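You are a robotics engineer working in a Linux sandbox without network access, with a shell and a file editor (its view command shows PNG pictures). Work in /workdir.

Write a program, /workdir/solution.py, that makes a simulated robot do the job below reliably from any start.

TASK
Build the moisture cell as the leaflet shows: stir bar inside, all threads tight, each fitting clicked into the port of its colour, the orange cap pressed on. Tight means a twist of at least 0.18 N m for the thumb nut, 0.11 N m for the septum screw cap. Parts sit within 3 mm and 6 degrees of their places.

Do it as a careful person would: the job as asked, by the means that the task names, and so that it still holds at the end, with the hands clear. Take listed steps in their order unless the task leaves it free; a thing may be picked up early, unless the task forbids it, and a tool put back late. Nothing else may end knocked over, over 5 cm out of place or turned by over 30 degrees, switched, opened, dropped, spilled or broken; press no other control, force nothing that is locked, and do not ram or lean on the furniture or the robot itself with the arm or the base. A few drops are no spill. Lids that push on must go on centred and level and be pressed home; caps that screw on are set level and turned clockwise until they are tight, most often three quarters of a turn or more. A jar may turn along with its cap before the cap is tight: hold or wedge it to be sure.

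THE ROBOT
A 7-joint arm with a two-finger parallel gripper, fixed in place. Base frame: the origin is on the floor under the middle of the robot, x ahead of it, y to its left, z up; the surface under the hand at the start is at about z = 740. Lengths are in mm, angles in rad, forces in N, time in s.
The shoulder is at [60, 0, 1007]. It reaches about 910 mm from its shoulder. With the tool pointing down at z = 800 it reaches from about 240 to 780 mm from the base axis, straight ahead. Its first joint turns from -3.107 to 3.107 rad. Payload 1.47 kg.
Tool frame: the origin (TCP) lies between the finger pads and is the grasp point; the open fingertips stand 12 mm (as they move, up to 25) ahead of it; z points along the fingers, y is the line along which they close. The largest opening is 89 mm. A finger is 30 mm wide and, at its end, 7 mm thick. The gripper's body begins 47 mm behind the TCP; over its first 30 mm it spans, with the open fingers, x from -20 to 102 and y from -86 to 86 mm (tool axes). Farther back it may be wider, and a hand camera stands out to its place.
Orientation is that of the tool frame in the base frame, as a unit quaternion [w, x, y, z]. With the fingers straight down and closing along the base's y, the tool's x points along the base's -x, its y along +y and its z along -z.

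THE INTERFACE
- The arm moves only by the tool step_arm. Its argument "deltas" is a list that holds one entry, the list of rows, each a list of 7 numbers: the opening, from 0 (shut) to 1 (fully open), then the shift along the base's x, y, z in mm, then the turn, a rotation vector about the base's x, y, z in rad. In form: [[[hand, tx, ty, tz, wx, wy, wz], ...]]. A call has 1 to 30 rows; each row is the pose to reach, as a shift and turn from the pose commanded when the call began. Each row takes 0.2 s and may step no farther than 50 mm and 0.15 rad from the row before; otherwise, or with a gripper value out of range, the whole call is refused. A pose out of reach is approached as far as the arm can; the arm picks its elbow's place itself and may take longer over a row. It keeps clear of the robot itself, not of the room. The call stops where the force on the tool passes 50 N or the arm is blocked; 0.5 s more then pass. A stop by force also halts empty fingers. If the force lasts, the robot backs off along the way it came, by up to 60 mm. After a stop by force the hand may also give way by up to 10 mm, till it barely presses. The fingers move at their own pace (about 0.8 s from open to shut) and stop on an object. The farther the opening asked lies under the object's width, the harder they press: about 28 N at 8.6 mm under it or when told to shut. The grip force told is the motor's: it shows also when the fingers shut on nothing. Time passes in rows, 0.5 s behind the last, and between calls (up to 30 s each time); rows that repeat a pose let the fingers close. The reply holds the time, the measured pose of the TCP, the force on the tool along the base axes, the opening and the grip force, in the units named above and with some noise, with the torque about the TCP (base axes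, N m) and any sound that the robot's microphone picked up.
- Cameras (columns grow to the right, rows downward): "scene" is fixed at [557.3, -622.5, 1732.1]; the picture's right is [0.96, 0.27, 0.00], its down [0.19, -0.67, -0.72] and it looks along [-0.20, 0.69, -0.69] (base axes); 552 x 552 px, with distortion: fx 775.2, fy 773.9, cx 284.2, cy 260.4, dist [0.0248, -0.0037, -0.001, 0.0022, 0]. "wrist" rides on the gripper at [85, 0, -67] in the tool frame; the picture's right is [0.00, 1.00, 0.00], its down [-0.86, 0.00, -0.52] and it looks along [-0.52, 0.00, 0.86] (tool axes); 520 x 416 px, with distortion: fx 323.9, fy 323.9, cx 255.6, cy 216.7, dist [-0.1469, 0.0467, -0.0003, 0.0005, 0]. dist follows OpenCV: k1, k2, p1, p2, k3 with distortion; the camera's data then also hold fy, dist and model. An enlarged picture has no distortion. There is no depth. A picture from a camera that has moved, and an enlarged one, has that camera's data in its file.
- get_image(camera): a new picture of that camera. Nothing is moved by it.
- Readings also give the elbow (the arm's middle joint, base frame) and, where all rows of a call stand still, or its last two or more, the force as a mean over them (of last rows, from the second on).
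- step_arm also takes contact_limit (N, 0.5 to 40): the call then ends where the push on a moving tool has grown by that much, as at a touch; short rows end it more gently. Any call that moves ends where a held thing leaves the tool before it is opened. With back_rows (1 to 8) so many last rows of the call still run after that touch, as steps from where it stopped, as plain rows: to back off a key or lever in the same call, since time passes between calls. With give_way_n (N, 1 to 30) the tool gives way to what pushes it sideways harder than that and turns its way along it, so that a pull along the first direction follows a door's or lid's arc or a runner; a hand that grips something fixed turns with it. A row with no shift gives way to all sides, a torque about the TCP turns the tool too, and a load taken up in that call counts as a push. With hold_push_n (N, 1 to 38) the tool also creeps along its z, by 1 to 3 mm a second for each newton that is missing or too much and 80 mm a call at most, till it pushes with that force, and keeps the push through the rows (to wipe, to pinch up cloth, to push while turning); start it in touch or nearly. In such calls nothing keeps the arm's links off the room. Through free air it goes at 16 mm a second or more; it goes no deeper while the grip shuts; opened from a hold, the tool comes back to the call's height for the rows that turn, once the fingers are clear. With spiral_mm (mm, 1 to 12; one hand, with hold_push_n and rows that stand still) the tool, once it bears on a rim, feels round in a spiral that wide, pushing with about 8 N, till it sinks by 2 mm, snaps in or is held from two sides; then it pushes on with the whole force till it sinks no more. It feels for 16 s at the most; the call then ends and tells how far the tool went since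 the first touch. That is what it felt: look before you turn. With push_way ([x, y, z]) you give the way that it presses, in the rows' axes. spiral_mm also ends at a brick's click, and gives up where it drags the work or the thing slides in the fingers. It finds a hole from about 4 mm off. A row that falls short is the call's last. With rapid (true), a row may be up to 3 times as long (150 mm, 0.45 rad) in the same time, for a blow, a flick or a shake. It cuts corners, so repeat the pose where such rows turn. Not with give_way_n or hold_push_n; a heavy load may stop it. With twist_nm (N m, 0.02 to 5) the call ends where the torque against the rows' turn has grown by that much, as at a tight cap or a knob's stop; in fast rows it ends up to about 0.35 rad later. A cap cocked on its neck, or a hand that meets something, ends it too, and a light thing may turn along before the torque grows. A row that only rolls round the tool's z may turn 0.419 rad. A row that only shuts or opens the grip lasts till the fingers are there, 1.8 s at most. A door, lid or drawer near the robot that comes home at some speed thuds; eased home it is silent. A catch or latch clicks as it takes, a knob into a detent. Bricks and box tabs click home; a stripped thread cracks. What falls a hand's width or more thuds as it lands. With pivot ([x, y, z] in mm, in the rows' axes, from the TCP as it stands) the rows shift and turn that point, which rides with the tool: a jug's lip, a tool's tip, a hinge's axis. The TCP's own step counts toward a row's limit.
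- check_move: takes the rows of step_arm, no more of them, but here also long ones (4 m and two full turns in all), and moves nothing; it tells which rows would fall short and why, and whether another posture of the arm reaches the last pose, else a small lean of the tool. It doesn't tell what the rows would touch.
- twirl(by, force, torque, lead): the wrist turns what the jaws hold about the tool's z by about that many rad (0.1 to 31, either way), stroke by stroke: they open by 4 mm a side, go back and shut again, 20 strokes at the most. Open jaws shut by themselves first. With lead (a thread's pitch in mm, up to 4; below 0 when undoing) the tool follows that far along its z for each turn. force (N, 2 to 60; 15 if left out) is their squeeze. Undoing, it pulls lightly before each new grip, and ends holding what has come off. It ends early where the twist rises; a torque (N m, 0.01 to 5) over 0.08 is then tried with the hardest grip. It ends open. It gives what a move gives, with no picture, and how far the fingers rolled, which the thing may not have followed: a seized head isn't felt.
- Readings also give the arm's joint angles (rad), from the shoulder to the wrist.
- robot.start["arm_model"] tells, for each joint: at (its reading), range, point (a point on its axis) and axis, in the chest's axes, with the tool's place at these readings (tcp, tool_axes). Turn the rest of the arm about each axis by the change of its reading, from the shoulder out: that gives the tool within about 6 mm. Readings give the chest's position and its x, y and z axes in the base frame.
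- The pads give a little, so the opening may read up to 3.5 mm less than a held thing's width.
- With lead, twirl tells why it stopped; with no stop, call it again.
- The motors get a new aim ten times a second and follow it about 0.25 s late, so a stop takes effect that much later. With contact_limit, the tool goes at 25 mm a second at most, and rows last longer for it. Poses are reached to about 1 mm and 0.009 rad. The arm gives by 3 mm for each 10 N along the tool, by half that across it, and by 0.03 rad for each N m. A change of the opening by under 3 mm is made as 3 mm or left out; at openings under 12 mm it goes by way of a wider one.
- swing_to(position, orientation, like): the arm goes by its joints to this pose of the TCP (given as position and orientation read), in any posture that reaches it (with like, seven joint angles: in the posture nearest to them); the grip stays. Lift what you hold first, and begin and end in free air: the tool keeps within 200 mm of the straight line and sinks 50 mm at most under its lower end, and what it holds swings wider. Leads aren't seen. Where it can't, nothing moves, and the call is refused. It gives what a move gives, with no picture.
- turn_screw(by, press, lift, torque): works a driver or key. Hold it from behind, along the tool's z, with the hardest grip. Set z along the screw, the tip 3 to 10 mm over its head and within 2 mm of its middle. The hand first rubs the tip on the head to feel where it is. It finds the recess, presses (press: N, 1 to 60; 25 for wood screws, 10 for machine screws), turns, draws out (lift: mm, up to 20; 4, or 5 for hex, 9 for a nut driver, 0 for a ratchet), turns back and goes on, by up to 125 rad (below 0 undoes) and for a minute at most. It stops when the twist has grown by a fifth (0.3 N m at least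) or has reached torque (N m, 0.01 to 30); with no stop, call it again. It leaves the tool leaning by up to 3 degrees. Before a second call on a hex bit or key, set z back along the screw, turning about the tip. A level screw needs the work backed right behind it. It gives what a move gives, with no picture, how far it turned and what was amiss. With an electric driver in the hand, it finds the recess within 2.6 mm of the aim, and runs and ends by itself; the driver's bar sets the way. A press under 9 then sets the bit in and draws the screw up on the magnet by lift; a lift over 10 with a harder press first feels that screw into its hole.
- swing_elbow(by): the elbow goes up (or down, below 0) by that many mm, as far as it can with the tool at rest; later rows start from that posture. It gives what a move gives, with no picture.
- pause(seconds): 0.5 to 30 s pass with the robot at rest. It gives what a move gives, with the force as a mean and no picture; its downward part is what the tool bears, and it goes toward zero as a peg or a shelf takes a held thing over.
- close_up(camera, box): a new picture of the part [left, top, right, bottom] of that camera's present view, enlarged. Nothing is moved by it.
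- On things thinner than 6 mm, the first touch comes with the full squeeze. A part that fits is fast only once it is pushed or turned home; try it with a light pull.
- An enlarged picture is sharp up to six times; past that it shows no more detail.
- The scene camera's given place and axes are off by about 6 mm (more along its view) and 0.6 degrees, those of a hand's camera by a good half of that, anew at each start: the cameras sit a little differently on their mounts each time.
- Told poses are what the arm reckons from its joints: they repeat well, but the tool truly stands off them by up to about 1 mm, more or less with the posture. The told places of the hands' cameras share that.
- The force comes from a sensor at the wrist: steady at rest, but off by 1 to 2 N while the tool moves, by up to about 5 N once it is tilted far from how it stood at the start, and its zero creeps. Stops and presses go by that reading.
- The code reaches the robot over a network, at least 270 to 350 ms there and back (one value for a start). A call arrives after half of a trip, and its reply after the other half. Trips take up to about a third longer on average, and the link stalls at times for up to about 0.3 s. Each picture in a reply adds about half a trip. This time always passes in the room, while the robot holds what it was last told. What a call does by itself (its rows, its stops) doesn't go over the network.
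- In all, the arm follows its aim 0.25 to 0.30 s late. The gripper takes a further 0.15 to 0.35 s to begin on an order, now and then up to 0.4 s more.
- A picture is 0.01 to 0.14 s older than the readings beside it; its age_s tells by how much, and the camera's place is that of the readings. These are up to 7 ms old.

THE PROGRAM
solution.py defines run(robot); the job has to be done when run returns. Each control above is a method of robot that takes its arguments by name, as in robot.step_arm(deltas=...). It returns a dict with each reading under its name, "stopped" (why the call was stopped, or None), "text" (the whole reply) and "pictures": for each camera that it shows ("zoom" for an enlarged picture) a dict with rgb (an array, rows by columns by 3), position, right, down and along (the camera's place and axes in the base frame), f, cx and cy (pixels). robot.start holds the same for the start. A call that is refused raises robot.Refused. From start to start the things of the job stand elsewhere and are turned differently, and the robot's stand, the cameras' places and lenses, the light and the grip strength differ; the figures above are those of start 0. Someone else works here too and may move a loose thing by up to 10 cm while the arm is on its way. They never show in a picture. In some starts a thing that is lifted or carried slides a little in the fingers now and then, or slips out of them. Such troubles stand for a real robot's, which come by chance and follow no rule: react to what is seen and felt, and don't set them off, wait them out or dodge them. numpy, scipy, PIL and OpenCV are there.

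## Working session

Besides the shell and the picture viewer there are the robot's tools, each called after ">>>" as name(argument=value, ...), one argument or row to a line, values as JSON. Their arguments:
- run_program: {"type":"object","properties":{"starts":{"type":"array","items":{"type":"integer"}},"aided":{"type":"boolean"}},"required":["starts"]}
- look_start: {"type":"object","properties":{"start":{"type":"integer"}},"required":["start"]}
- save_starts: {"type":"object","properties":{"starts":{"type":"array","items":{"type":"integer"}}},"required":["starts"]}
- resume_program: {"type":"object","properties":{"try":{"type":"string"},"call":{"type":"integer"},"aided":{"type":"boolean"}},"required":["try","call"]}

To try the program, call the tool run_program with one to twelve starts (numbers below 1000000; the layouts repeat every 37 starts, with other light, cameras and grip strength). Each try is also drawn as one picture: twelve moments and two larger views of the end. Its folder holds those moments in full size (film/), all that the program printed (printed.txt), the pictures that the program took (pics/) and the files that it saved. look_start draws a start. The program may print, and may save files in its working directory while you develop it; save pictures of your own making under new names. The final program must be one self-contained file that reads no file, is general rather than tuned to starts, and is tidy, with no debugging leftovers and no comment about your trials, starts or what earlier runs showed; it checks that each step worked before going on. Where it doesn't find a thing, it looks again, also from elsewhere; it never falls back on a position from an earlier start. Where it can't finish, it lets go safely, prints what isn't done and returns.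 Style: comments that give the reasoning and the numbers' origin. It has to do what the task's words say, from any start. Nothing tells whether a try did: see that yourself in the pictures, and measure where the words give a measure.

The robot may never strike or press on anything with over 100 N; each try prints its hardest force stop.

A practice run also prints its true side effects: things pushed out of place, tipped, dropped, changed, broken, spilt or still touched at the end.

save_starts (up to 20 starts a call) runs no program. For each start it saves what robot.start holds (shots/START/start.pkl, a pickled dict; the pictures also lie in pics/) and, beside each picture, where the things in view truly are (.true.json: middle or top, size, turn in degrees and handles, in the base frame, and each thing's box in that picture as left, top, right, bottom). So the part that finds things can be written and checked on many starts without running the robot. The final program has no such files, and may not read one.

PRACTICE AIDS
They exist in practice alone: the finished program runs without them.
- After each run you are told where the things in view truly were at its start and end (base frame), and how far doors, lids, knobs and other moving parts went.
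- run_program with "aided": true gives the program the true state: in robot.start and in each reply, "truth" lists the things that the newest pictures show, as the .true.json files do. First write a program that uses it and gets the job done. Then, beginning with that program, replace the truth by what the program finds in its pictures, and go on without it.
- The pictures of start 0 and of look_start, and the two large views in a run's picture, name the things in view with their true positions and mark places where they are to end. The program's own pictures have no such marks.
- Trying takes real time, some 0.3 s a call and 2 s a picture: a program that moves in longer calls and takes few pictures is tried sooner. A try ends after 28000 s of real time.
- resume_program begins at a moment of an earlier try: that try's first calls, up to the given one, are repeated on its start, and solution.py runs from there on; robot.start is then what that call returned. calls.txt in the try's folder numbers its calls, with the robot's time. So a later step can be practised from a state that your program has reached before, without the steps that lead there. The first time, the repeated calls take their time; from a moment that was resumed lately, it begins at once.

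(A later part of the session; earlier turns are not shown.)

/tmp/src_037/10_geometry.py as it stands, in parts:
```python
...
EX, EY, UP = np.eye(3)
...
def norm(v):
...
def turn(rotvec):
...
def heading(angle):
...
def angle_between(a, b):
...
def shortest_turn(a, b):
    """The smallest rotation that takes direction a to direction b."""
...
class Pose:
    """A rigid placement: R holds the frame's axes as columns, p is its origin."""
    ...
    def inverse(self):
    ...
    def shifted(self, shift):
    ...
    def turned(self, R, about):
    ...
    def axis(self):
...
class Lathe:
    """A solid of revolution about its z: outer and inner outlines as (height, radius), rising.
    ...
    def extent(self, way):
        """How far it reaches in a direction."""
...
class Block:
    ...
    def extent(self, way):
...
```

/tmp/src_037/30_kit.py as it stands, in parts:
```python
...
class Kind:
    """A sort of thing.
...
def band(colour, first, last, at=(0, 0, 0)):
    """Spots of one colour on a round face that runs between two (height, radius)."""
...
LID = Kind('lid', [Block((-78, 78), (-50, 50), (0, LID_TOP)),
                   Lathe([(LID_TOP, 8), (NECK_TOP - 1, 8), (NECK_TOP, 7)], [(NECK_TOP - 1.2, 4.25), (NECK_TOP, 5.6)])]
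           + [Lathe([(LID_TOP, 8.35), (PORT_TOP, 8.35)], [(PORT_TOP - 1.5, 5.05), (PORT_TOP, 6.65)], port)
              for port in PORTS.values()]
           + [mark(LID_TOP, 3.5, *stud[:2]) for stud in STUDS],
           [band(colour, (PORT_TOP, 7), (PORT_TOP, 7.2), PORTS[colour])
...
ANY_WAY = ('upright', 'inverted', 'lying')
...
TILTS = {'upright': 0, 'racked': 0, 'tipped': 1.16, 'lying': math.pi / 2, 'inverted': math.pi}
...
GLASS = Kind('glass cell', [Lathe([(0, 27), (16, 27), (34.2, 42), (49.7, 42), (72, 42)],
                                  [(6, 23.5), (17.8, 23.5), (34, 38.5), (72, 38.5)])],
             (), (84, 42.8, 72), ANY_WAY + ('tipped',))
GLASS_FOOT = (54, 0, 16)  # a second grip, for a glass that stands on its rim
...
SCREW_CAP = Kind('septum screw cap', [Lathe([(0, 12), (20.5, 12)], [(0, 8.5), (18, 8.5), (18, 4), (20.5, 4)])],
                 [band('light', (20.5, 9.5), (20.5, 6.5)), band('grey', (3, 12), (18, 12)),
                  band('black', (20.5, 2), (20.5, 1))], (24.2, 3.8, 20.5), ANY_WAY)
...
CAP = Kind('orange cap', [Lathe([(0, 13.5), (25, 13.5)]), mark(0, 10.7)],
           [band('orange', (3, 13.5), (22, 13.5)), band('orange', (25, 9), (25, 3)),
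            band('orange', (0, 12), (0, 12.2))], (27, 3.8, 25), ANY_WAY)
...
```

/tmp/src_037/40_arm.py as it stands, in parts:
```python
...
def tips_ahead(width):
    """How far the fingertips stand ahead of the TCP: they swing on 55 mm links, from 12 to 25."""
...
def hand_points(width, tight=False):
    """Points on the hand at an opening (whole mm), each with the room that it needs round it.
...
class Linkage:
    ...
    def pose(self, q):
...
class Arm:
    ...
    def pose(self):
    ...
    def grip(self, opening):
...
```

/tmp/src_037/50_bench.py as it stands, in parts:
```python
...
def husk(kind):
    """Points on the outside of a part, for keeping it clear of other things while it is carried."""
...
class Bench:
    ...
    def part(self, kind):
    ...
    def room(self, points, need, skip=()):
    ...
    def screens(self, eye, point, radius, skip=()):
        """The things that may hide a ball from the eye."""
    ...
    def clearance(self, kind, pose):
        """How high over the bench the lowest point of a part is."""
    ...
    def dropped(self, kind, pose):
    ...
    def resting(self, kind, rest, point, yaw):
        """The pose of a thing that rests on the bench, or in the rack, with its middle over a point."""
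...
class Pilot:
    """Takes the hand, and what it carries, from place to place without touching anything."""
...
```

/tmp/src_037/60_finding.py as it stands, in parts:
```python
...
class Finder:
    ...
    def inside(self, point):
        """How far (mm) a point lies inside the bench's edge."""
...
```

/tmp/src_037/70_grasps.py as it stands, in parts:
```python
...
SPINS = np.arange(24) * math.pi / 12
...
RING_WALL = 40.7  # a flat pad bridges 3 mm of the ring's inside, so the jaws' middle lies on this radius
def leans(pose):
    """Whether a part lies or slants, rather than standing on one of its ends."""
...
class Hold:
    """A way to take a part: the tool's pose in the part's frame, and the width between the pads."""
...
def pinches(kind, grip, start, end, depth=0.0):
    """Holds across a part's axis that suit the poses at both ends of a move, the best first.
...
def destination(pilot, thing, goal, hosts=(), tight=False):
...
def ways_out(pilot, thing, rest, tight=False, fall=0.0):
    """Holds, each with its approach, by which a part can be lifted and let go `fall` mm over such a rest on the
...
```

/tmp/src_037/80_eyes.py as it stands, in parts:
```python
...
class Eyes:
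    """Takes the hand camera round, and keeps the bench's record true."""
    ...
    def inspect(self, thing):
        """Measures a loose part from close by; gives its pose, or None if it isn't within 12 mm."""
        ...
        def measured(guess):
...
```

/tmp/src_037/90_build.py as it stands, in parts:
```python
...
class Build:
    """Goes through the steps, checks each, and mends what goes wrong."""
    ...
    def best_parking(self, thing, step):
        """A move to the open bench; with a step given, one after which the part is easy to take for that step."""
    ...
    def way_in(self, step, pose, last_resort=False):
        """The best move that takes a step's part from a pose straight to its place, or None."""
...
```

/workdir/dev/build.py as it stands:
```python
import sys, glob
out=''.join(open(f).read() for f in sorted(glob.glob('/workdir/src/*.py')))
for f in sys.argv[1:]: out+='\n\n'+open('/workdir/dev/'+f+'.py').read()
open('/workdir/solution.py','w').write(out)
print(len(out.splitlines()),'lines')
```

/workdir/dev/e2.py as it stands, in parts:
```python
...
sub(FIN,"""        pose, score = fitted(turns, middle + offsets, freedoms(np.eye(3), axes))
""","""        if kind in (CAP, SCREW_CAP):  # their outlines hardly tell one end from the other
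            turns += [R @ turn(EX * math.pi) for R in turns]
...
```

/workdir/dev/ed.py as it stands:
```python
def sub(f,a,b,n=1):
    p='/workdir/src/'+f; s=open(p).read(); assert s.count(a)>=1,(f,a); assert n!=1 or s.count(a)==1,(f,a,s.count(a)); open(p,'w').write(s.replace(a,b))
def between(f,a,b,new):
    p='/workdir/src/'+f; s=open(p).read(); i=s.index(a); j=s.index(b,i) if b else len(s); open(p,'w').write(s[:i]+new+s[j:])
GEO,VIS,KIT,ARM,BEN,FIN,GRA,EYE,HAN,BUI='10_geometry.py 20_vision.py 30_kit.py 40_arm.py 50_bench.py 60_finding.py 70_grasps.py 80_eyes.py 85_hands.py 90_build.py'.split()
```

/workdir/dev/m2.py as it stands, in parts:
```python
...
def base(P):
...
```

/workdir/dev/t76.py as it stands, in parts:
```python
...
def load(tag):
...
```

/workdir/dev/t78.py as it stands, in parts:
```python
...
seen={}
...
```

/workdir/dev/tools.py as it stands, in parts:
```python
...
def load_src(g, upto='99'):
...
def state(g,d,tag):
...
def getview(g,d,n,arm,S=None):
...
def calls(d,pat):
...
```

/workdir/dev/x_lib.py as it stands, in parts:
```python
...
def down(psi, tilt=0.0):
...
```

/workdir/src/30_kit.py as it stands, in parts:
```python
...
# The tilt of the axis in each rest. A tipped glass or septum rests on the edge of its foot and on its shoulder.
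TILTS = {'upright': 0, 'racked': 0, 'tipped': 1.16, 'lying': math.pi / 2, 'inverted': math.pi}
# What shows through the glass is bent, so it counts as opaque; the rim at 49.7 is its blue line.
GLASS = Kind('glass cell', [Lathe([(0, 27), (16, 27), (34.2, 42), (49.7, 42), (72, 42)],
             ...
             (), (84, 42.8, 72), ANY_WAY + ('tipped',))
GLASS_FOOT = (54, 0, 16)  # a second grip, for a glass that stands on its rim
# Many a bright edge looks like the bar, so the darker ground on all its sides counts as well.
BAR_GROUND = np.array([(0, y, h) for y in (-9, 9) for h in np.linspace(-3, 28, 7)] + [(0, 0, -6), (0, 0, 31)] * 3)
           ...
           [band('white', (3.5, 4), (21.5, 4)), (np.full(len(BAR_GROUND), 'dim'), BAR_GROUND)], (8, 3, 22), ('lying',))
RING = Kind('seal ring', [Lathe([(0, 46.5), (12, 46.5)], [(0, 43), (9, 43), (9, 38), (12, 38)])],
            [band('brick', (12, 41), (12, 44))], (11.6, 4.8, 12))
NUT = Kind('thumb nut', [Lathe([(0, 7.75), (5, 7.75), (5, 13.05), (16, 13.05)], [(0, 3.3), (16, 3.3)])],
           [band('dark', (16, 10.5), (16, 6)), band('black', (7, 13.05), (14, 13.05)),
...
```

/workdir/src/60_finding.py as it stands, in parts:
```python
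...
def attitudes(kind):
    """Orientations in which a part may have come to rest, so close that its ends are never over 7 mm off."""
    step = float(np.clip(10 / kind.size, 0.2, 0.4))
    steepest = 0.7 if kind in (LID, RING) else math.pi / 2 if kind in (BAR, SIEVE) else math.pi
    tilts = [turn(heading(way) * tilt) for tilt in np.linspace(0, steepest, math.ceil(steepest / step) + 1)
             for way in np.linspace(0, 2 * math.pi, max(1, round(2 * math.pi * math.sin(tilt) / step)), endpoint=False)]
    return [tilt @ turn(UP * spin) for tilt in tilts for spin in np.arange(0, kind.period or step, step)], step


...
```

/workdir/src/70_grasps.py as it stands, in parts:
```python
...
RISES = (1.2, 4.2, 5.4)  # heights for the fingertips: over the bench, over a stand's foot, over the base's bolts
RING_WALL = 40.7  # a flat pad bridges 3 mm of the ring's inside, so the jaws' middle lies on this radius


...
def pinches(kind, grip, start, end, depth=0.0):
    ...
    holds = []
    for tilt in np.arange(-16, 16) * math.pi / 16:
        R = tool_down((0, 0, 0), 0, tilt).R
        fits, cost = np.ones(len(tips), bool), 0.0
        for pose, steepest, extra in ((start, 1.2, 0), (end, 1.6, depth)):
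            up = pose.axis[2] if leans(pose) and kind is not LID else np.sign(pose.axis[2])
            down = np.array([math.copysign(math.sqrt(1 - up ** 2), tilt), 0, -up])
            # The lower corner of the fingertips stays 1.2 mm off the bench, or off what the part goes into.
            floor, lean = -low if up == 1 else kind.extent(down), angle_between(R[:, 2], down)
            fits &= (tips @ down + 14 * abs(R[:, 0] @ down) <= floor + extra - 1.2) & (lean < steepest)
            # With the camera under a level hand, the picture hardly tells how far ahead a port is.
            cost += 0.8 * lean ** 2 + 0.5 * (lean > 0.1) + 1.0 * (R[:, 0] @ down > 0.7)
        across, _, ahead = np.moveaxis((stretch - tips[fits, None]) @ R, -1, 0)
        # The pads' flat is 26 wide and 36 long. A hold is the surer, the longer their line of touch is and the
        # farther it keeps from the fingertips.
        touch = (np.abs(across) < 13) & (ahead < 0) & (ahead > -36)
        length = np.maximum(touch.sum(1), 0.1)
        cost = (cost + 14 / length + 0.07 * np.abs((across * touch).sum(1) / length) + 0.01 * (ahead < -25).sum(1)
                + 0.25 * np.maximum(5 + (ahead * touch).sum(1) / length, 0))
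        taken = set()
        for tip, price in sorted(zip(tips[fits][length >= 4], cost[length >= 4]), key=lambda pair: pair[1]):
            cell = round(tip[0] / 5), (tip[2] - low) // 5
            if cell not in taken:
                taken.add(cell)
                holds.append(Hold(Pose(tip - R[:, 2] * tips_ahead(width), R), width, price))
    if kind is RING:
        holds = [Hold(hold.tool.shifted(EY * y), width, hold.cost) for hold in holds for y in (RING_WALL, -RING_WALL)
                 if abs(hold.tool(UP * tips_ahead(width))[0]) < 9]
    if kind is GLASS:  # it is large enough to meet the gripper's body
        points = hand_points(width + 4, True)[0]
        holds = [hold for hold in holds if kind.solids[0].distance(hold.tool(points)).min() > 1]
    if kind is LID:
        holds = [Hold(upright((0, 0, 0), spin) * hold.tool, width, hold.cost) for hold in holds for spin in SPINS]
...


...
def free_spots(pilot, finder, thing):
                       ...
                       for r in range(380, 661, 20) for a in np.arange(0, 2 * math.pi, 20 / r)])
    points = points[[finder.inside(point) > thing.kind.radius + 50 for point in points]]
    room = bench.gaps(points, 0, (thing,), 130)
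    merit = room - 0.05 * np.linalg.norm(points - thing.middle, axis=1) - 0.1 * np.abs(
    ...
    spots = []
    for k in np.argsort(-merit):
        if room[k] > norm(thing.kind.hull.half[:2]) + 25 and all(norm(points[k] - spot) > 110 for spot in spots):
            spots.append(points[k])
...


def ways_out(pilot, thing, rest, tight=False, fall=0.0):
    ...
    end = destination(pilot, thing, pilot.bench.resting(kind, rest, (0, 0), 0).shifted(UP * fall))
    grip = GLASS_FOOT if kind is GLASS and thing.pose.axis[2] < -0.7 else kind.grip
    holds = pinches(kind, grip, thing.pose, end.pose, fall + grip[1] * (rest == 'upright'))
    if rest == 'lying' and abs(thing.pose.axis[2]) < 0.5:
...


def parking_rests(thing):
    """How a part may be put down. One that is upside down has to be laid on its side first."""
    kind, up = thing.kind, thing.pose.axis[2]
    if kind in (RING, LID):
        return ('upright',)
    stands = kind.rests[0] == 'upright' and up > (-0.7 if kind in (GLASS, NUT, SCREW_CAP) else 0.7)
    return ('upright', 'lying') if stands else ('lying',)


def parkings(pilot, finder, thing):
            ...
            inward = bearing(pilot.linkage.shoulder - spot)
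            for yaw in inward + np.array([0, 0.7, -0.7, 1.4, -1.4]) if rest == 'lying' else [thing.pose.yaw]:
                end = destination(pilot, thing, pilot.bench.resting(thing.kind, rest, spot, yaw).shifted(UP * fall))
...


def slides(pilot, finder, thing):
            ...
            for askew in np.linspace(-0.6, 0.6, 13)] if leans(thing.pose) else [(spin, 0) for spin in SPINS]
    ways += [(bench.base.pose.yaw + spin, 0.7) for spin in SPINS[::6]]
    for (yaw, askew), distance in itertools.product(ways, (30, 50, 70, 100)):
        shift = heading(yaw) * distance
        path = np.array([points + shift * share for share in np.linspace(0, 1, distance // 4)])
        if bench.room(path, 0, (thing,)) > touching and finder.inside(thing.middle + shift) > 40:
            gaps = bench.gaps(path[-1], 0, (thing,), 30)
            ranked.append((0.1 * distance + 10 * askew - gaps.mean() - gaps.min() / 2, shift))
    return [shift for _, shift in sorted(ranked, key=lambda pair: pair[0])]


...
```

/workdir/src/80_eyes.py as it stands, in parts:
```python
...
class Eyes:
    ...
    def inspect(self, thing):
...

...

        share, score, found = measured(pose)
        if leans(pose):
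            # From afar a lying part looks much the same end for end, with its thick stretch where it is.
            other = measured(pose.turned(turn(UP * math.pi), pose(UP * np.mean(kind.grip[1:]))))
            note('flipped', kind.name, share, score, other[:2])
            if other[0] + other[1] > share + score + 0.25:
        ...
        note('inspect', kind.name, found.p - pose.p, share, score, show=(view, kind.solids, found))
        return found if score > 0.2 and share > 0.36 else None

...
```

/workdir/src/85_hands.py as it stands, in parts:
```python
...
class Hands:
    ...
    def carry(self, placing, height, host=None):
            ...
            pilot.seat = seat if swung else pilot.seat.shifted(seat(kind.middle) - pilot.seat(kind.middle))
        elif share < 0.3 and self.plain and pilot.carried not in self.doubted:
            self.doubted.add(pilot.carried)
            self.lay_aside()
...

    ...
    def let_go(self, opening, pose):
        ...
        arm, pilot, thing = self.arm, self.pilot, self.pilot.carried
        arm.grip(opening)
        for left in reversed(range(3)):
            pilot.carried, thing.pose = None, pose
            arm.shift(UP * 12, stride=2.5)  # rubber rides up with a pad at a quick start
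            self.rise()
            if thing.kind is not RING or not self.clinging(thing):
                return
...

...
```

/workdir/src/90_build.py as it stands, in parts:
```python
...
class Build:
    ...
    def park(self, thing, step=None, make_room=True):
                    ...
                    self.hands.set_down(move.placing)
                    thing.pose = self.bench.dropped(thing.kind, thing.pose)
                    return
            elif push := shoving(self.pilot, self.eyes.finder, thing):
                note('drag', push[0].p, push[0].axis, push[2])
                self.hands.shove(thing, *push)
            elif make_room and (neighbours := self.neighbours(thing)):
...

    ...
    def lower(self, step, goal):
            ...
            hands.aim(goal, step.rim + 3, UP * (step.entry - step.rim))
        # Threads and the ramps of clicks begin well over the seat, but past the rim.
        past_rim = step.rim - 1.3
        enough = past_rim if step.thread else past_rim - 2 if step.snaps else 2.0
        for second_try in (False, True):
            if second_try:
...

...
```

```bash
cd /workdir/dev; cat > _e.py <<'E'
from ed import *
# free spots
sub(GRA,"""    points = points[[finder.inside(point) > thing.kind.radius + 50 for point in points]]
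""","""    reach = np.linalg.norm(husk(thing.kind) - thing.kind.middle, axis=1).max()
    points = points[[finder.inside(point) > max(reach + 25, 60) for point in points]]
""")
sub(GRA,"room[k] > norm(thing.kind.hull.half[:2]) + 25 and","room[k] > reach + 15 and")
# slides
sub(GRA,"""    ways += [(bench.base.pose.yaw + spin, 0.7) for spin in SPINS[::6]]
    for (yaw, askew), distance in itertools.product(ways, (30, 50, 70, 100)):
        shift = heading(yaw) * distance
        path = np.array([points + shift * share for share in np.linspace(0, 1, distance // 4)])
        if bench.room(path, 0, (thing,)) > touching and finder.inside(thing.middle + shift) > 40:
""","""    ways += [(bench.base.pose.yaw + spin, 0.7) for spin in SPINS[::6]]
    outward = (thing.middle - pilot.linkage.shoulder) * [1, 1, 0]
    for (yaw, askew), distance in itertools.product(ways, (30, 50, 70, 100)):
        shift = heading(yaw) * distance
        path = np.array([points + shift * share for share in np.linspace(0, 1, distance // 4)])
        # Upright fingers reach 720 mm from the shoulder; a part that lies beyond may only come nearer.
        if (norm(outward + shift) < max(720, norm(outward)) and finder.inside(thing.middle + shift) > 40
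                and bench.room(path, 0, (thing,)) > touching):
""")
# ring holds
sub(GRA,"RING_WALL = 40.7  # a flat pad bridges 3 mm of the ring's inside, so the jaws' middle lies on this radius\n","")
sub(GRA,"""    if kind is RING:
        holds = [Hold(hold.tool.shifted(EY * y), width, hold.cost) for hold in holds for y in (RING_WALL, -RING_WALL)
""","""    if kind is RING:  # it is wider than the jaws open, and keeps its shape when it is taken by its wall
        wall = kind.radius - width / 2
        holds = [Hold(hold.tool.shifted(EY * y), width, hold.cost) for hold in holds for y in (wall, -wall)
""")
sub(GRA,"""            floor, lean = -low if up == 1 else kind.extent(down), angle_between(R[:, 2], down)
""","""            floor, lean = -low if up == 1 else high if up == -1 else kind.extent(down), angle_between(R[:, 2], down)
""")
sub(GRA,"""    grip = GLASS_FOOT if kind is GLASS and thing.pose.axis[2] < -0.7 else kind.grip
""","""    grip = INVERTED_GRIPS.get(kind, kind.grip) if thing.pose.axis[2] < -0.7 else kind.grip
""")
sub(GRA,'''    """How a part may be put down. One that is upside down has to be laid on its side first."""
    kind, up = thing.kind, thing.pose.axis[2]
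    if kind in (RING, LID):
        return ('upright',)
''','''    """How a part may be put down. One that is upside down has to be laid on its side first; the ring is
    let go on its edge instead, so that it topples right side up."""
    kind, up = thing.kind, thing.pose.axis[2]
    if kind in (RING, LID):
        return ('upright' if up > 0 else 'tipped',)
''')
sub(GRA,"""-1.4]) if rest == 'lying' else [thing.pose.yaw]:""","""-1.4]) if rest != 'upright' else [thing.pose.yaw]:""")
sub(KIT,"GLASS_FOOT = (54, 0, 16)  # a second grip, for a glass that stands on its rim\n","")
sub(KIT,"""RING = Kind('seal ring', [Lathe([(0, 46.5), (12, 46.5)], [(0, 43), (9, 43), (9, 38), (12, 38)])],
            [band('brick', (12, 41), (12, 44))], (11.6, 4.8, 12))
""","""# A flat pad bridges 3 mm of the ring's inside, so the grip is that much wider than the wall.
RING = Kind('seal ring', [Lathe([(0, 46.5), (12, 46.5)], [(0, 43), (9, 43), (9, 38), (12, 38)])],
            [band('brick', (12, 41), (12, 44)), band('brick', (9, 40), (0, 45))], (11.6, 4.8, 12), ('upright', 'inverted'))
INVERTED_GRIPS = {GLASS: (54, 0, 16), RING: (5.5, 0, 9)}  # upside down, they are taken by the foot and the skirt
""")
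# finding
sub(FIN,"""    return [tilt @ turn(UP * spin) for tilt""","""    if kind is RING:
        tilts += [tilt @ turn(EX * math.pi) for tilt in tilts]
    return [tilt @ turn(UP * spin) for tilt""")
sub(FIN,"if kind in (CAP, SCREW_CAP):  #","if kind in (CAP, SCREW_CAP, RING):  #")
sub(EYE,"""        if leans(pose):
            # From afar a lying part looks much the same end for end, with its thick stretch where it is.
            other = measured(pose.turned(turn(UP * math.pi), pose(UP * np.mean(kind.grip[1:]))))
""","""        if leans(pose) or kind is RING:
            # From afar the ring looks much the same either side up, and a lying part end for end, with its
            # thick stretch where it is.
            other = measured(pose * Pose(2 * kind.middle, turn(EX * math.pi)) if kind is RING
                             else pose.turned(turn(UP * math.pi), pose(UP * np.mean(kind.grip[1:]))))
""")
# placing
sub(HAN,"""        elif share < 0.3 and self.plain and pilot.carried not in self.doubted:
""","""            if kind is RING:
                # Levelling a ring whose far side has tipped would lean the inner fingertip onto the glass's rim.
                pads = UP * (tips_ahead(self.hold.width) - 4)
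                pilot.seat = pilot.seat.turned(shortest_turn(pilot.seat.axis, pilot.seat.axis * [1, 0, 1]), pads)
        elif share < 0.3 and self.plain and pilot.carried not in self.doubted:
""")
sub(HAN,"""        arm.grip(opening)
        for left in reversed(range(3)):
""","""        arm.grip(opening)
        if thing.kind is RING and leans(pose):
            # It topples onto the inner finger, which has to be drawn out of it.
            arm.shift(-arm.pose.axis * 80, stride=5, contact_limit=6)
        for left in reversed(range(3)):
""")
sub(BUI,"""        # Threads and the ramps of clicks begin well over the seat, but past the rim.
        past_rim = step.rim - 1.3
        enough = past_rim if step.thread else past_rim - 2 if step.snaps else 2.0
""","""        # Threads and the ramps of clicks begin well over the seat, but past the rim; from there the ring drops home.
        past_rim = step.rim - 1.3
        enough = past_rim if step.thread else past_rim - 2 if step.snaps or step.thing.kind is RING else 2.0
""")
sub(BUI,"""                    thing.pose = self.bench.dropped(thing.kind, thing.pose)
                    return
""","""                    thing.pose = self.bench.dropped(thing.kind, thing.pose)
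                    if thing.kind is RING and leans(thing.pose):  # it has toppled from there
                        self.eyes.lost[thing], thing.pose = thing.middle, None
                    return
""")
E
python _e.py; grep -n "def sweep" -A42 ../src/20_vision.py; grep -n "def evidence" -A14 ../src/20_vision.py; grep -n "def score_map" -A42 ../src/20_vision.py
```

```text
282:def sweep(view, solids, skin, pose, radius, grain):
283-    """The best shift of a model in pixels, its score and the share of the model that is in sight."""
284-    scores, shrink, share = score_map(view, solids, skin, pose, radius, grain)
285-    v, u = np.unravel_index(np.argmax(scores), scores.shape)
286-    return (np.array([u, v], float) - len(scores) // 2) * shrink, float(scores[v, u]), share
287-
288-
289-def search(view, solids, skin, poses, radius, grain=0.5):
290-    """The best of some poses after sliding each on its level, and its score."""
291-    best, best_score = poses[0], 0.0
292-    for pose in poses:
293-        shift, score, share = sweep(view, solids, skin, pose, radius, grain)
294-        score *= min(1, share / 0.6)  # a thing that is mostly out of sight proves little
295-        if score > best_score:
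296-            middle = pose(middle_of(solids))
297-            best = pose.shifted(view.at_height(view.project(middle) + shift, middle[2]) - middle)
298-            best_score = score
299-    return best, best_score
300-
301-
302-def evidence(views, solids, skin, pose, slack=1.5):
303-    """How well all views that have a thing in sight bear its pose out (0 to 1)."""
304-    scores, shares = np.transpose([sweep(view, solids, skin, pose, slack, slack / 2)[1:] for view in views])
305-    return float(scores @ shares ** 2 / max(shares @ shares, 0.4))
302:def evidence(views, solids, skin, pose, slack=1.5):
303-    """How well all views that have a thing in sight bear its pose out (0 to 1)."""
304-    scores, shares = np.transpose([sweep(view, solids, skin, pose, slack, slack / 2)[1:] for view in views])
305-    return float(scores @ shares ** 2 / max(shares @ shares, 0.4))
245:def score_map(view, solids, skin, pose, radius, grain):
246-    """Slides a model over a picture, up to `radius` mm either way in steps of about `grain`.
247-
248-    Gives the scores (0 to 1), the pixels to a step and the share of the model that is in sight. A score
249-    is the clearness of the edges under the outline, lessened where the skin's colours are wrong."""
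250-    scale = view.scale(pose(middle_of(solids)))
251-    shrink = max(1, int(scale * grain + 0.3))
252-    n = math.ceil(radius * scale / shrink)
253-    blank = np.zeros((2 * n + 1, 2 * n + 1), np.float32)
254-
255-    def mean_of(maps, pixels):
256-        total = blank.copy()
257-        for image, (u, v) in zip(maps, np.round((pixels + 0.5) / shrink - 0.5).astype(int).tolist()):
258-            left, top = max(u - n, 0), max(v - n, 0)
259-            patch = image[top:v + n + 1, left:u + n + 1]
260-            top, left = top - v + n, left - u + n
261-            total[top:top + patch.shape[0], left:left + patch.shape[1]] += patch
262-        return total / len(pixels)
263-
264-    points, tangents = outline(solids, pose, view.eye, max(1.5, 2.5 * shrink / scale))
265-    seen = view.sees(pose(points))
266-    if seen.sum() < 8:
267-        return blank, shrink, 0.0
268-    share = seen.mean()
269-    pixels, normals = view.normals(pose(points[seen]), tangents[seen] @ pose.R.T)
270-    ways = np.round(np.arctan2(normals[:, 1], normals[:, 0]) * 8 / math.pi).astype(int) % 8
271-    scores = mean_of([view.slopes(shrink)[way] for way in ways], pixels)
272-    if skin:
273-        colours, spots = skin
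274-        seen = view.sees(pose(spots)) & ~hidden(spots, pose.local(view.eye), solids)
275-        if not seen.any():
276-            return blank, shrink, 0.0
277-        shades = [view.shade(colour, shrink) for colour in colours[seen]]
278-        scores *= mean_of(shades, view.project(pose(spots[seen]))) ** 2
279-    return scores, shrink, share
280-
281-
282-def sweep(view, solids, skin, pose, radius, grain):
283-    """The best shift of a model in pixels, its score and the share of the model that is in sight."""
284-    scores, shrink, share = score_map(view, solids, skin, pose, radius, grain)
285-    v, u = np.unravel_index(np.argmax(scores), scores.shape)
286-    return (np.array([u, v], float) - len(scores) // 2) * shrink, float(scores[v, u]), share
287-
```

```bash
cd /workdir/dev; cat > _e.py <<'E'
from ed import *
sub(KIT,"band('brick', (9, 40), (0, 45))], (11.6, 4.8, 12), ('upright', 'inverted'))","band('brick', (9, 39.5), (9, 41.5))], (11.6, 4.8, 12), ANY_WAY[:2])")
E
python _e.py; cat > t79.py <<'E'
from tools import *
N=[]
def note(*a,show=None): N.append(a)
load_src(globals())
for d in sorted(glob.glob('/workdir/runs/03[56]_start*'))+sys.argv[1:]:
    d=os.path.basename(d)
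    arm,b,S=state(globals(),d,'02'); E=Eyes(Pilot(arm,b)); t=b.part(RING)
    for n in calls(d,'# inspect seal ring'):
        v=getview(globals(),d,n,arm,S)
        T=[x for x in v.truth or [] if x['name']=='seal ring']
        if not T: continue
        t.pose=b.resting(RING,'upright',T[0]['centre'],0)
        v.screens=b.screens(v.eye,t.middle,70,(t,)); E.close_up=lambda *a:v
        N.clear(); p=E.inspect(t); f=N[0]
        print(d,n,'tilt',T[0]['tilt'],'up %.2f %.2f  inv %.2f %.2f  diff %.2f'%(f[2],f[3],*f[4],f[4][0]+f[4][1]-f[2]-f[3]))
E
time python t79.py
```

```text
035_start21 164 tilt 0 up 0.89 0.75  inv 0.21 0.22  diff -1.21
035_start21 188 tilt 0 up 0.55 0.70  inv 0.19 0.24  diff -0.82
035_start21 210 tilt 0 up 0.53 0.70  inv 0.20 0.17  diff -0.85
035_start23 127 tilt 0 up 0.89 0.73  inv 0.23 0.17  diff -1.23
035_start57 73 tilt 0 up 0.88 0.76  inv 0.36 0.26  diff -1.01
035_start57 86 tilt 0 up 0.62 0.73  inv 0.32 0.24  diff -0.80
035_start57 89 tilt 0 up 0.66 0.73  inv 0.32 0.22  diff -0.84
035_start57 113 tilt 0 up 0.50 0.70  inv 0.19 0.14  diff -0.87
035_start57 116 tilt 0 up 0.60 0.72  inv 0.21 0.19  diff -0.92
035_start58 74 tilt 0 up 0.87 0.75  inv 0.23 0.18  diff -1.21
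035_start59 72 tilt 0 up 0.36 0.60  inv 0.22 0.16  diff -0.58
035_start60 129 tilt 0 up 0.38 0.64  inv 0.17 0.20  diff -0.65
035_start61 132 tilt 0 up 0.89 0.73  inv 0.21 0.24  diff -1.17
035_start62 76 tilt 0 up 0.65 0.73  inv 0.38 0.25  diff -0.74
035_start63 75 tilt 0 up 0.94 0.80  inv 0.21 0.24  diff -1.29
035_start63 100 tilt 0 up 0.90 0.76  inv 0.24 0.19  diff -1.22
035_start64 78 tilt 0 up 0.87 0.71  inv 0.22 0.20  diff -1.17
035_start65 85 tilt 0 up 0.91 0.76  inv 0.21 0.21  diff -1.25
035_start66 77 tilt 0 up 0.58 0.71  inv 0.22 0.16  diff -0.91
035_start66 107 tilt 0 up 0.89 0.75  inv 0.19 0.17  diff -1.27
036_start296 73 tilt 0 up 0.88 0.73  inv 0.20 0.24  diff -1.18
036_start297 158 tilt 0 up 0.85 0.73  inv 0.20 0.22  diff -1.15
036_start298 77 tilt 0 up 0.57 0.71  inv 0.22 0.21  diff -0.86
036_start299 73 tilt 0 up 0.75 0.74  inv 0.22 0.21  diff -1.06
036_start300 74 tilt 0 up 0.92 0.77  inv 0.25 0.22  diff -1.22
036_start300 100 tilt 3 up 0.43 0.61  inv 0.25 0.16  diff -0.62
036_start301 96 tilt 0 up 0.90 0.77  inv 0.19 0.22  diff -1.26
036_start302 73 tilt 0 up 0.91 0.75  inv 0.23 0.20  diff -1.23
036_start303 76 tilt 0 up 0.90 0.74  inv 0.24 0.17  diff -1.23
036_start304 74 tilt 0 up 0.77 0.73  inv 0.19 0.20  diff -1.11
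036_start305 69 tilt 0 up 0.88 0.72  inv 0.23 0.23  diff -1.13
036_start306 73 tilt 0 up 0.88 0.75  inv 0.19 0.18  diff -1.26
036_start307 73 tilt 0 up 0.89 0.73  inv 0.23 0.20  diff -1.19
real	0m6.595s
user	0m6.438s
sys	0m0.222s
```

```bash
cd /workdir; grep -h "# inspect" runs/03[0-6]*/log.txt runs/040*/log.txt | awk '{sh=$(NF-1); sc=$NF; if (sh<0.48 || sc<0.3) print}' | sort | cut -c1-100 | head -60; grep -h "# inspect" runs/03[0-6]*/log.txt | wc -l
```

```text
# inspect glass cell [ 0.91 -0.95  0.  ] 0.45 0.39
# inspect glass cell [-1.57 -0.3   0.  ] 0.43 0.42
# inspect glass cell [-13.97  -5.24   0.  ] 0.04 0.04
# inspect glass cell [-4.79 13.82  0.  ] 0.08 0.06
# inspect glass cell [14.83 -0.41  0.  ] 0.04 0.04
# inspect lid [-4.5  17.79  0.  ] 0.07 0.0
# inspect port stopper [-0.98 -0.29  0.  ] 0.47 0.57
# inspect seal ring [-0.14  0.16  0.  ] 0.38 0.61
# inspect seal ring [1.12 0.23 0.  ] 0.38 0.64
# inspect thumb nut [4.76 4.39 0.  ] 0.18 0.28
891
```

```bash
cd /workdir/dev; cat > _e.py <<'E'
from ed import *
sub(EYE,"return found if score > 0.2 and share > 0.36 else None","return found if score > 0.5 or (score > 0.2 and share > 0.36) else None")
E
python _e.py; python t78.py | awk '{print}' | cut -c1-150 | grep -E "^(3|4|5|9|12|16|23|26|33) "; cat t62.py | head -30; cat > t80.py <<'E'
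from t78 import *
for k in [33,17,0,1,4,9,12,23,26]:
    B,b,r=load(seen[k]); t=b.part(RING)
    t.pose=b.resting(RING,'inverted',t.middle,0); t0=time.time()
    m=B.best_parking(t,None)
    if m:
        a,c=m.taking.pose*m.hold.tool,m.placing.pose*m.hold.tool
        print(k,'hold %.1f take %.1f place %.1f'%(m.hold.cost,m.taking.cost,m.placing.cost),'lean %.2f %.2f'%(angle_between(a.axis,-UP),angle_between(c.axis,-UP)),'cam up',a.R[2,0].round(2),c.R[2,0].round(2),'fall %.0f'%b.clearance(RING,m.placing.pose),m.hold.tool(UP*tips_ahead(m.hold.width)),m.taking.tight,'%.0fs'%(time.time()-t0))
    else: print(k,None,[len(ways_out(B.pilot,t,'tipped',True,f)) for f in (0,6,12)])
E
python t80.py
```

```text
3 seal r734 [122, 130, 62] glas r660 [122, 130, 89] lid r422 [126] dryi r510 [130, 130, 59, 49] far 789 thumb nut
4 seal r640 [130, 130, 120, 81] glas r637 [118, 121, 81, 78] lid r386 [] dryi r670 [130, 115, 81, 59] far 720 dosing tip
5 seal r651 [108, 100, 82, 85] glas r667 [123, 108, 85, 77] lid r396 [] dryi r543 [130, 126, 77, 85] far 712 thumb nut
9 seal r711 [130, 88, 70, 100] glas r640 [130, 101, 100, 88] lid r456 [130] dryi r636 [130, 100, 102, 68] far 711 seal ring
12 seal r839 [130, 86, 84, 72] glas r641 [130, 120, 86, 72] lid r448 [] dryi r714 [130, 74, 94, 69] far 839 seal ring
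16 seal r700 [112, 130, 66, 73] glas r806 [130, 73, 100] lid r444 [130] dryi r722 [130, 130, 100, 84] far 806 glass cell
23 seal r669 [122, 86, 115] glas r694 [101, 86, 79, 97] lid r449 [] dryi r591 [130, 86, 66, 99] far 721 thumb nut
26 seal r805 [129, 109, 69, 71] glas r604 [119, 129, 109, 86] lid r386 [130] dryi r743 [130, 97, 124, 54] far 805 seal ring
33 seal r802 [98, 114, 64, 63] glas r612 [98, 71, 97] lid r412 [] dryi r541 [130, 116, 66, 69] far 802 seal ring
from dry import *
def from_state(d,tag,k,edit=None):
    S=pk(f'/workdir/runs/{d}/state_{tag}.pkl'); r=Fake(S['start']); B=Build(r); r.B=B; r.snap=0; b=B.bench
    B.arm.mount=Pose(*S['mount']); b.level=S['level']; B.eyes.finder.area=S['area']
    for t,(p,f) in zip([b.base,b.leaflet]+b.stands+b.parts,S['poses']): t.pose=p and Pose(*p)
    for s in B.to_do[:k]: s.thing.pose=s.goal; B.seen.add(s)
    B.to_do=B.to_do[k:]; B.to_do[0].secures=None; B.eyes.get_bearings=lambda:None
    if edit: edit(B)
    OUT.clear(); t0=time.time()
    try: B.build(); res='ok'
    except Trouble as e: res='FAIL %s'%e
    print(d,res,'%.0fs'%(time.time()-t0),'; '.join(OUT))
import dry; dry.VERB=1
if __name__=='__main__':
    from_state('029_start123','06',6)
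    from_state('029_start90','08',8)
    from_state('029_start127','08',8)
33 None [0, 0, 0]
17 None [0, 0, 0]
0 None [0, 0, 0]
1 None [0, 0, 0]
4 None [0, 0, 0]
9 None [0, 0, 0]
12 None [0, 0, 0]
23 None [0, 0, 0]
26 None [0, 0, 0]
```

```bash
cd /workdir/dev; cat > t81.py <<'E'
from t78 import *
B,b,r=load(seen[17]); t=b.part(RING)
t.pose=b.resting(RING,'inverted',t.middle,0)
for tilt in (1.16,1.25,1.33):
  TILTS['tipped']=tilt
  for fall in (0,12):
    end=destination(B.pilot,t,b.resting(RING,'tipped',(0,0),0).shifted(UP*fall))
    H=pinches(RING,INVERTED_GRIPS[RING],t.pose,end.pose,fall)
    print('tilt',tilt,'fall',fall)
    for h in H:
        if h.tool.p[1]<0: continue
        P,need=hand_points(12)
        ends=[np.min((p*h.tool)(P)[:,2]-need)-b.level for p in end.poses]
        lean=[angle_between((p*h.tool).axis,-UP) for p in end.poses]
        print('  %.1f'%h.cost,h.tool.axis,h.tool(UP*tips_ahead(h.width)),'start clear %.1f'%(np.min((t.pose*h.tool)(P)[:,2]-need)-b.level),'end',np.array(ends),np.array(lean))
E
python t81.py | head -70
```

```text
tilt 1.16 fall 0
  6.9 [0.56 0.   0.83] [ 7.   43.75  0.  ] start clear 4.3 end [ -14.86 -133.24] [1.39 2.57]
  7.1 [0.38 0.   0.92] [ 7.   43.75  2.  ] start clear 4.5 end [ -36.9  -122.87] [1.59 2.37]
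  7.4 [-0.83  0.    0.56] [-7.   43.75 -4.  ] start clear 4.0 end [-142.39  -20.75] [2.96 1.  ]
  7.4 [0.83 0.   0.56] [ 7.   43.75 -4.  ] start clear -37.1 end [  22.4  -142.39] [1.   2.96]
  7.4 [-0.92  0.    0.38] [-8.   43.75 -6.  ] start clear -7.3 end [-139.67    2.77] [3.12 0.8 ]
  7.4 [0.92 0.   0.38] [ 8.   43.75 -6.  ] start clear -58.7 end [  22.99 -139.67] [0.8  3.12]
  7.4 [-0.92  0.    0.38] [-6.   43.75 -6.  ] start clear -7.3 end [-141.5    4.6] [3.12 0.8 ]
  7.4 [0.92 0.   0.38] [ 6.   43.75 -6.  ] start clear -58.7 end [  24.82 -141.5 ] [0.8  3.12]
  7.8 [0.56 0.   0.83] [ 7.   43.75 -1.  ] start clear 5.3 end [ -15.26 -133.64] [1.39 2.57]
  7.9 [-0.56  0.    0.83] [-7.   43.75  0.  ] start clear 4.3 end [-128.55  -63.13] [2.57 1.39]
  8.1 [-0.38  0.    0.92] [-7.   43.75  2.  ] start clear 4.5 end [-117.94  -80.23] [2.37 1.59]
  8.6 [-0.71  0.    0.71] [-7.   43.75 -3.  ] start clear 5.3 end [-138.79  -43.71] [2.77 1.2 ]
  8.6 [0.71 0.   0.71] [ 7.   43.75 -3.  ] start clear -12.7 end [   7.48 -138.79] [1.2  2.77]
  8.7 [-0.83  0.    0.56] [-7.   43.75 -6.  ] start clear 6.0 end [-143.18  -21.54] [2.96 1.  ]
  8.7 [0.83 0.   0.56] [ 7.   43.75 -6.  ] start clear -35.1 end [  21.6  -143.18] [1.   2.96]
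  8.8 [-0.56  0.    0.83] [-7.   43.75 -1.  ] start clear 5.3 end [-128.95  -63.53] [2.57 1.39]
tilt 1.16 fall 12
  6.9 [0.56 0.   0.83] [ 7.   43.75  0.  ] start clear 4.3 end [  -2.86 -121.24] [1.39 2.57]
  7.1 [0.38 0.   0.92] [ 7.   43.75  2.  ] start clear 4.5 end [ -24.9  -110.87] [1.59 2.37]
  7.4 [-0.83  0.    0.56] [-7.   43.75 -4.  ] start clear 4.0 end [-130.39   -8.75] [2.96 1.  ]
  7.4 [0.83 0.   0.56] [ 7.   43.75 -4.  ] start clear -37.1 end [  34.4  -130.39] [1.   2.96]
  7.4 [-0.92  0.    0.38] [-8.   43.75 -6.  ] start clear -7.3 end [-127.67   14.77] [3.12 0.8 ]
  7.4 [0.92 0.   0.38] [ 8.   43.75 -6.  ] start clear -58.7 end [  34.99 -127.67] [0.8  3.12]
  7.4 [-0.92  0.    0.38] [-6.   43.75 -6.  ] start clear -7.3 end [-129.5   16.6] [3.12 0.8 ]
  7.4 [0.92 0.   0.38] [ 6.   43.75 -6.  ] start clear -58.7 end [  36.82 -129.5 ] [0.8  3.12]
  7.8 [0.56 0.   0.83] [ 7.   43.75 -1.  ] start clear 5.3 end [  -3.26 -121.64] [1.39 2.57]
  7.9 [-0.56  0.    0.83] [-7.   43.75  0.  ] start clear 4.3 end [-116.55  -51.13] [2.57 1.39]
  8.1 [-0.38  0.    0.92] [-7.   43.75  2.  ] start clear 4.5 end [-105.94  -68.23] [2.37 1.59]
  8.6 [-0.71  0.    0.71] [-7.   43.75 -3.  ] start clear 5.3 end [-126.79  -31.71] [2.77 1.2 ]
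  8.6 [0.71 0.   0.71] [ 7.   43.75 -3.  ] start clear -12.7 end [  19.48 -126.79] [1.2  2.77]
  8.7 [-0.83  0.    0.56] [-7.   43.75 -6.  ] start clear 6.0 end [-131.18   -9.54] [2.96 1.  ]
  8.7 [0.83 0.   0.56] [ 7.   43.75 -6.  ] start clear -35.1 end [  33.6  -131.18] [1.   2.96]
  8.8 [-0.56  0.    0.83] [-7.   43.75 -1.  ] start clear 5.3 end [-116.95  -51.53] [2.57 1.39]
tilt 1.25 fall 0
  6.3 [-0.92  0.    0.38] [-8.   43.75 -6.  ] start clear -7.3 end [-138.81   16.43] [3.07 0.71]
  6.3 [-0.92  0.    0.38] [-6.   43.75 -6.  ] start clear -7.3 end [-140.7    18.33] [3.07 0.71]
  6.7 [0.56 0.   0.83] [ 7.   43.75  0.  ] start clear 4.3 end [  -2.96 -127.95] [1.3  2.48]
  6.9 [0.38 0.   0.92] [ 7.   43.75  2.  ] start clear 4.5 end [ -25.06 -118.84] [1.5  2.28]
  7.2 [-0.83  0.    0.56] [-7.   43.75 -4.  ] start clear 4.0 end [-139.73   -7.75] [2.87 0.91]
  7.2 [0.83 0.   0.56] [ 7.   43.75 -4.  ] start clear -37.1 end [  25.01 -139.73] [0.91 2.87]
  7.3 [0.92 0.   0.38] [ 8.   43.75 -6.  ] start clear -58.7 end [  25.76 -138.81] [0.71 3.07]
  7.3 [0.92 0.   0.38] [ 6.   43.75 -6.  ] start clear -58.7 end [  27.66 -140.7 ] [0.71 3.07]
  7.6 [0.56 0.   0.83] [ 7.   43.75 -1.  ] start clear 5.3 end [  -3.27 -128.27] [1.3  2.48]
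  7.7 [-0.56  0.    0.83] [-7.   43.75  0.  ] start clear 4.3 end [-123.13  -52.81] [2.48 1.3 ]
  7.9 [-0.38  0.    0.92] [-7.   43.75  2.  ] start clear 4.5 end [-109.79  -70.95] [2.28 1.5 ]
  8.5 [-0.71  0.    0.71] [-7.   43.75 -3.  ] start clear 5.3 end [-133.02  -31.77] [2.68 1.11]
  8.5 [0.71 0.   0.71] [ 7.   43.75 -3.  ] start clear -12.7 end [  20.11 -134.85] [1.11 2.68]
  8.6 [-0.56  0.    0.83] [-7.   43.75 -1.  ] start clear 5.3 end [-123.44  -53.12] [2.48 1.3 ]
  8.6 [-0.83  0.    0.56] [-7.   43.75 -6.  ] start clear 6.0 end [-140.36   -8.38] [2.87 0.91]
  8.6 [0.83 0.   0.56] [ 7.   43.75 -6.  ] start clear -35.1 end [  24.38 -140.36] [0.91 2.87]
tilt 1.25 fall 12
  6.3 [-0.92  0.    0.38] [-8.   43.75 -6.  ] start clear -7.3 end [-126.81   28.43] [3.07 0.71]
  6.3 [-0.92  0.    0.38] [-6.   43.75 -6.  ] start clear -7.3 end [-128.7    30.33] [3.07 0.71]
  6.7 [0.56 0.   0.83] [ 7.   43.75  0.  ] start clear 4.3 end [   9.04 -115.95] [1.3  2.48]
  6.9 [0.38 0.   0.92] [ 7.   43.75  2.  ] start clear 4.5 end [ -13.06 -106.84] [1.5  2.28]
  7.2 [-0.83  0.    0.56] [-7.   43.75 -4.  ] start clear 4.0 end [-127.73    4.25] [2.87 0.91]
  7.2 [0.83 0.   0.56] [ 7.   43.75 -4.  ] start clear -37.1 end [  37.01 -127.73] [0.91 2.87]
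  7.3 [0.92 0.   0.38] [ 8.   43.75 -6.  ] start clear -58.7 end [  37.76 -126.81] [0.71 3.07]
  7.3 [0.92 0.   0.38] [ 6.   43.75 -6.  ] start clear -58.7 end [  39.66 -128.7 ] [0.71 3.07]
  7.6 [0.56 0.   0.83] [ 7.   43.75 -1.  ] start clear 5.3 end [   8.73 -116.27] [1.3  2.48]
  7.7 [-0.56  0.    0.83] [-7.   43.75  0.  ] start clear 4.3 end [-111.13  -40.81] [2.48 1.3 ]
  7.9 [-0.38  0.    0.92] [-7.   43.75  2.  ] start clear 4.5 end [-97.79 -58.95] [2.28 1.5 ]
  8.5 [-0.71  0.    0.71] [-7.   43.75 -3.  ] start clear 5.3 end [-121.02  -19.77] [2.68 1.11]
  8.5 [0.71 0.   0.71] [ 7.   43.75 -3.  ] start clear -12.7 end [  32.11 -122.85] [1.11 2.68]
  8.6 [-0.56  0.    0.83] [-7.   43.75 -1.  ] start clear 5.3 end [-111.44  -41.12] [2.48 1.3 ]
  8.6 [-0.83  0.    0.56] [-7.   43.75 -6.  ] start clear 6.0 end [-128.36    3.62] [2.87 0.91]
  8.6 [0.83 0.   0.56] [ 7.   43.75 -6.  ] start clear -35.1 end [  36.38 -128.36] [0.91 2.87]
tilt 1.33 fall 0
  6.2 [-0.92  0.    0.38] [-8.   43.75 -6.  ] start clear -7.3 end [-138.23   27.84] [2.99 0.63]Exception ignored on flushing sys.stdout:
BrokenPipeError: [Errno 32] Broken pipe
```

```bash
cd /workdir/dev; cat > _e.py <<'E'
from ed import *
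sub(KIT,"""TILTS = {'upright': 0, 'racked': 0, 'tipped': 1.16, 'lying': math.pi / 2, 'inverted': math.pi}
""","""# On its edge the ring would balance at 1.42; from less it topples right side up.
TILTS = {'upright': 0, 'racked': 0, 'tipped': 1.16, 'on edge': 1.25, 'lying': math.pi / 2, 'inverted': math.pi}
""")
sub(GRA,"return ('upright' if up > 0 else 'tipped',)","return ('upright' if up > 0 else 'on edge',)")
E
python _e.py; sed -i "s/'tipped'/'on edge'/" t80.py; python t80.py
```

```text
33 hold 6.7 take 0.0 place 0.2 lean 0.59 1.30 cam up -0.56 0.96 fall 6 [  7.   -43.75   0.  ] False 2s
17 hold 6.7 take 0.0 place 1.6 lean 0.59 1.30 cam up -0.56 0.96 fall 6 [  7.   -43.75   0.  ] False 1s
0 hold 6.7 take 0.0 place 0.2 lean 0.59 1.30 cam up -0.56 0.96 fall 6 [ 7.   43.75  0.  ] False 1s
1 hold 6.7 take 0.1 place 0.2 lean 0.59 1.30 cam up -0.56 0.96 fall 6 [ 7.   43.75  0.  ] False 1s
4 hold 6.7 take 0.0 place 0.2 lean 0.59 1.30 cam up -0.56 0.96 fall 6 [  7.   -43.75   0.  ] False 1s
9 hold 6.7 take 0.1 place 1.6 lean 0.59 1.30 cam up -0.56 0.96 fall 6 [ 7.   43.75  0.  ] False 1s
12 hold 6.7 take 0.8 place 0.2 lean 0.59 1.30 cam up -0.56 0.96 fall 6 [  7.   -43.75   0.  ] False 1s
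23 hold 6.7 take 0.1 place 0.2 lean 0.59 1.30 cam up -0.56 0.96 fall 6 [  7.   -43.75   0.  ] False 2s
26 hold 6.7 take 0.0 place 1.6 lean 0.59 1.30 cam up -0.56 0.96 fall 6 [ 7.   43.75  0.  ] False 1s
```

```bash
cd /workdir/dev; sed -i "1s/.*/SKIP=(); RESUME='040_start313\/state_02'/" y1.py; cat > y10.py <<'E'
_f=Build.fetch
def _f2(self,step):
    Build.fetch=_f
    t=step.thing; m=self.way_in(step,t.pose)
    self.pilot.carried,self.pilot.seat,self.hands.hold,self.hands.origin,self.hands.plain=t,m.hold.tool.inverse(),m.hold,m.taking,True
    t.pose=None; self.arm.opening=0
    return m.placing
Build.fetch=_f2
_eh=Build.empty_hand
E
python build.py hook y1 y9 y10
```

```text
2716 lines
```

>>> resume_program(
  try="037_start313",
  call=83,
  aided=true,
)

```text
start 313: the program ran to its end; ended at 205 s after 17 calls; force stops 0; side effects: none; picture: runs/041_start313/film.png
truly, at the start (base frame, mm): glass cell middle [208.0, 589.0, 776.0], turned 128.0 degrees; cell stir bar middle [104.0, 408.0, 744.0], turned -112.0 degrees; seal ring middle [-12.0, 649.0, 746.0], turned 19.0 degrees; cell lid middle [221.0, 305.0, 754.0], turned 167.0 degrees; septum middle [46.0, 430.0, 748.0], turned 92.0 degrees; sieve cartridge middle [399.0, 284.0, 769.0], turned 52.0 degrees; thumb nut middle [378.0, 218.0, 748.0], turned 78.0 degrees; thumb nut middle [154.0, 444.0, 748.0], turned 115.0 degrees; septum screw cap middle [201.0, 489.0, 750.0], turned -37.0 degrees; platinum electrode middle [516.0, 278.0, 798.0], turned -48.0 degrees; dosing tip middle [582.0, 203.0, 795.0], turned -48.0 degrees; drain tube middle [549.0, 240.0, 795.0], turned -48.0 degrees; port stopper middle [608.0, 134.0, 748.0], turned -158.0 degrees; drying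 tube middle [646.0, 289.0, 750.0], turned -72.0 degrees; drying tube cap middle [488.0, 49.0, 753.0], turned 45.0 degrees; septum stand middle [94.0, 532.0, 747.0], turned -45.0 degrees
truly, at the end (base frame, mm): glass cell middle [338.0, 408.0, 811.0], turned 175.0 degrees; cell stir bar middle [344.0, 411.0, 783.0], turned -161.0 degrees; seal ring middle [338.0, 409.0, 844.0], turned 21.0 degrees; cell lid middle [221.0, 305.0, 754.0], turned 167.0 degrees; septum middle [46.0, 430.0, 748.0], turned 92.0 degrees; sieve cartridge middle [399.0, 284.0, 769.0], turned 52.0 degrees; thumb nut middle [378.0, 218.0, 748.0], turned 78.0 degrees; thumb nut middle [154.0, 444.0, 748.0], turned 115.0 degrees; septum screw cap middle [201.0, 489.0, 750.0], turned -37.0 degrees; platinum electrode middle [516.0, 278.0, 798.0], turned -48.0 degrees; dosing tip middle [582.0, 203.0, 795.0], turned -48.0 degrees; drain tube middle [549.0, 240.0, 795.0], turned -48.0 degrees; port stopper middle [608.0, 134.0, 748.0], turned -158.0 degrees; drying tube middle [646.0, 289.0, 750.0], turned -72.0 degrees; drying tube cap middle [488.0, 49.0, 753.0], turned 45.0 degrees; moisture cell leaflet middle [444.0, 632.0, 873.0], turned -37.0 degrees
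Stopped: dev stop. Not done: lid, thumb nut, thumb nut, septum, septum screw cap, drying tube, sieve cartridge, orange cap, dosing tip, electrode, port stopper, drain tube.
```

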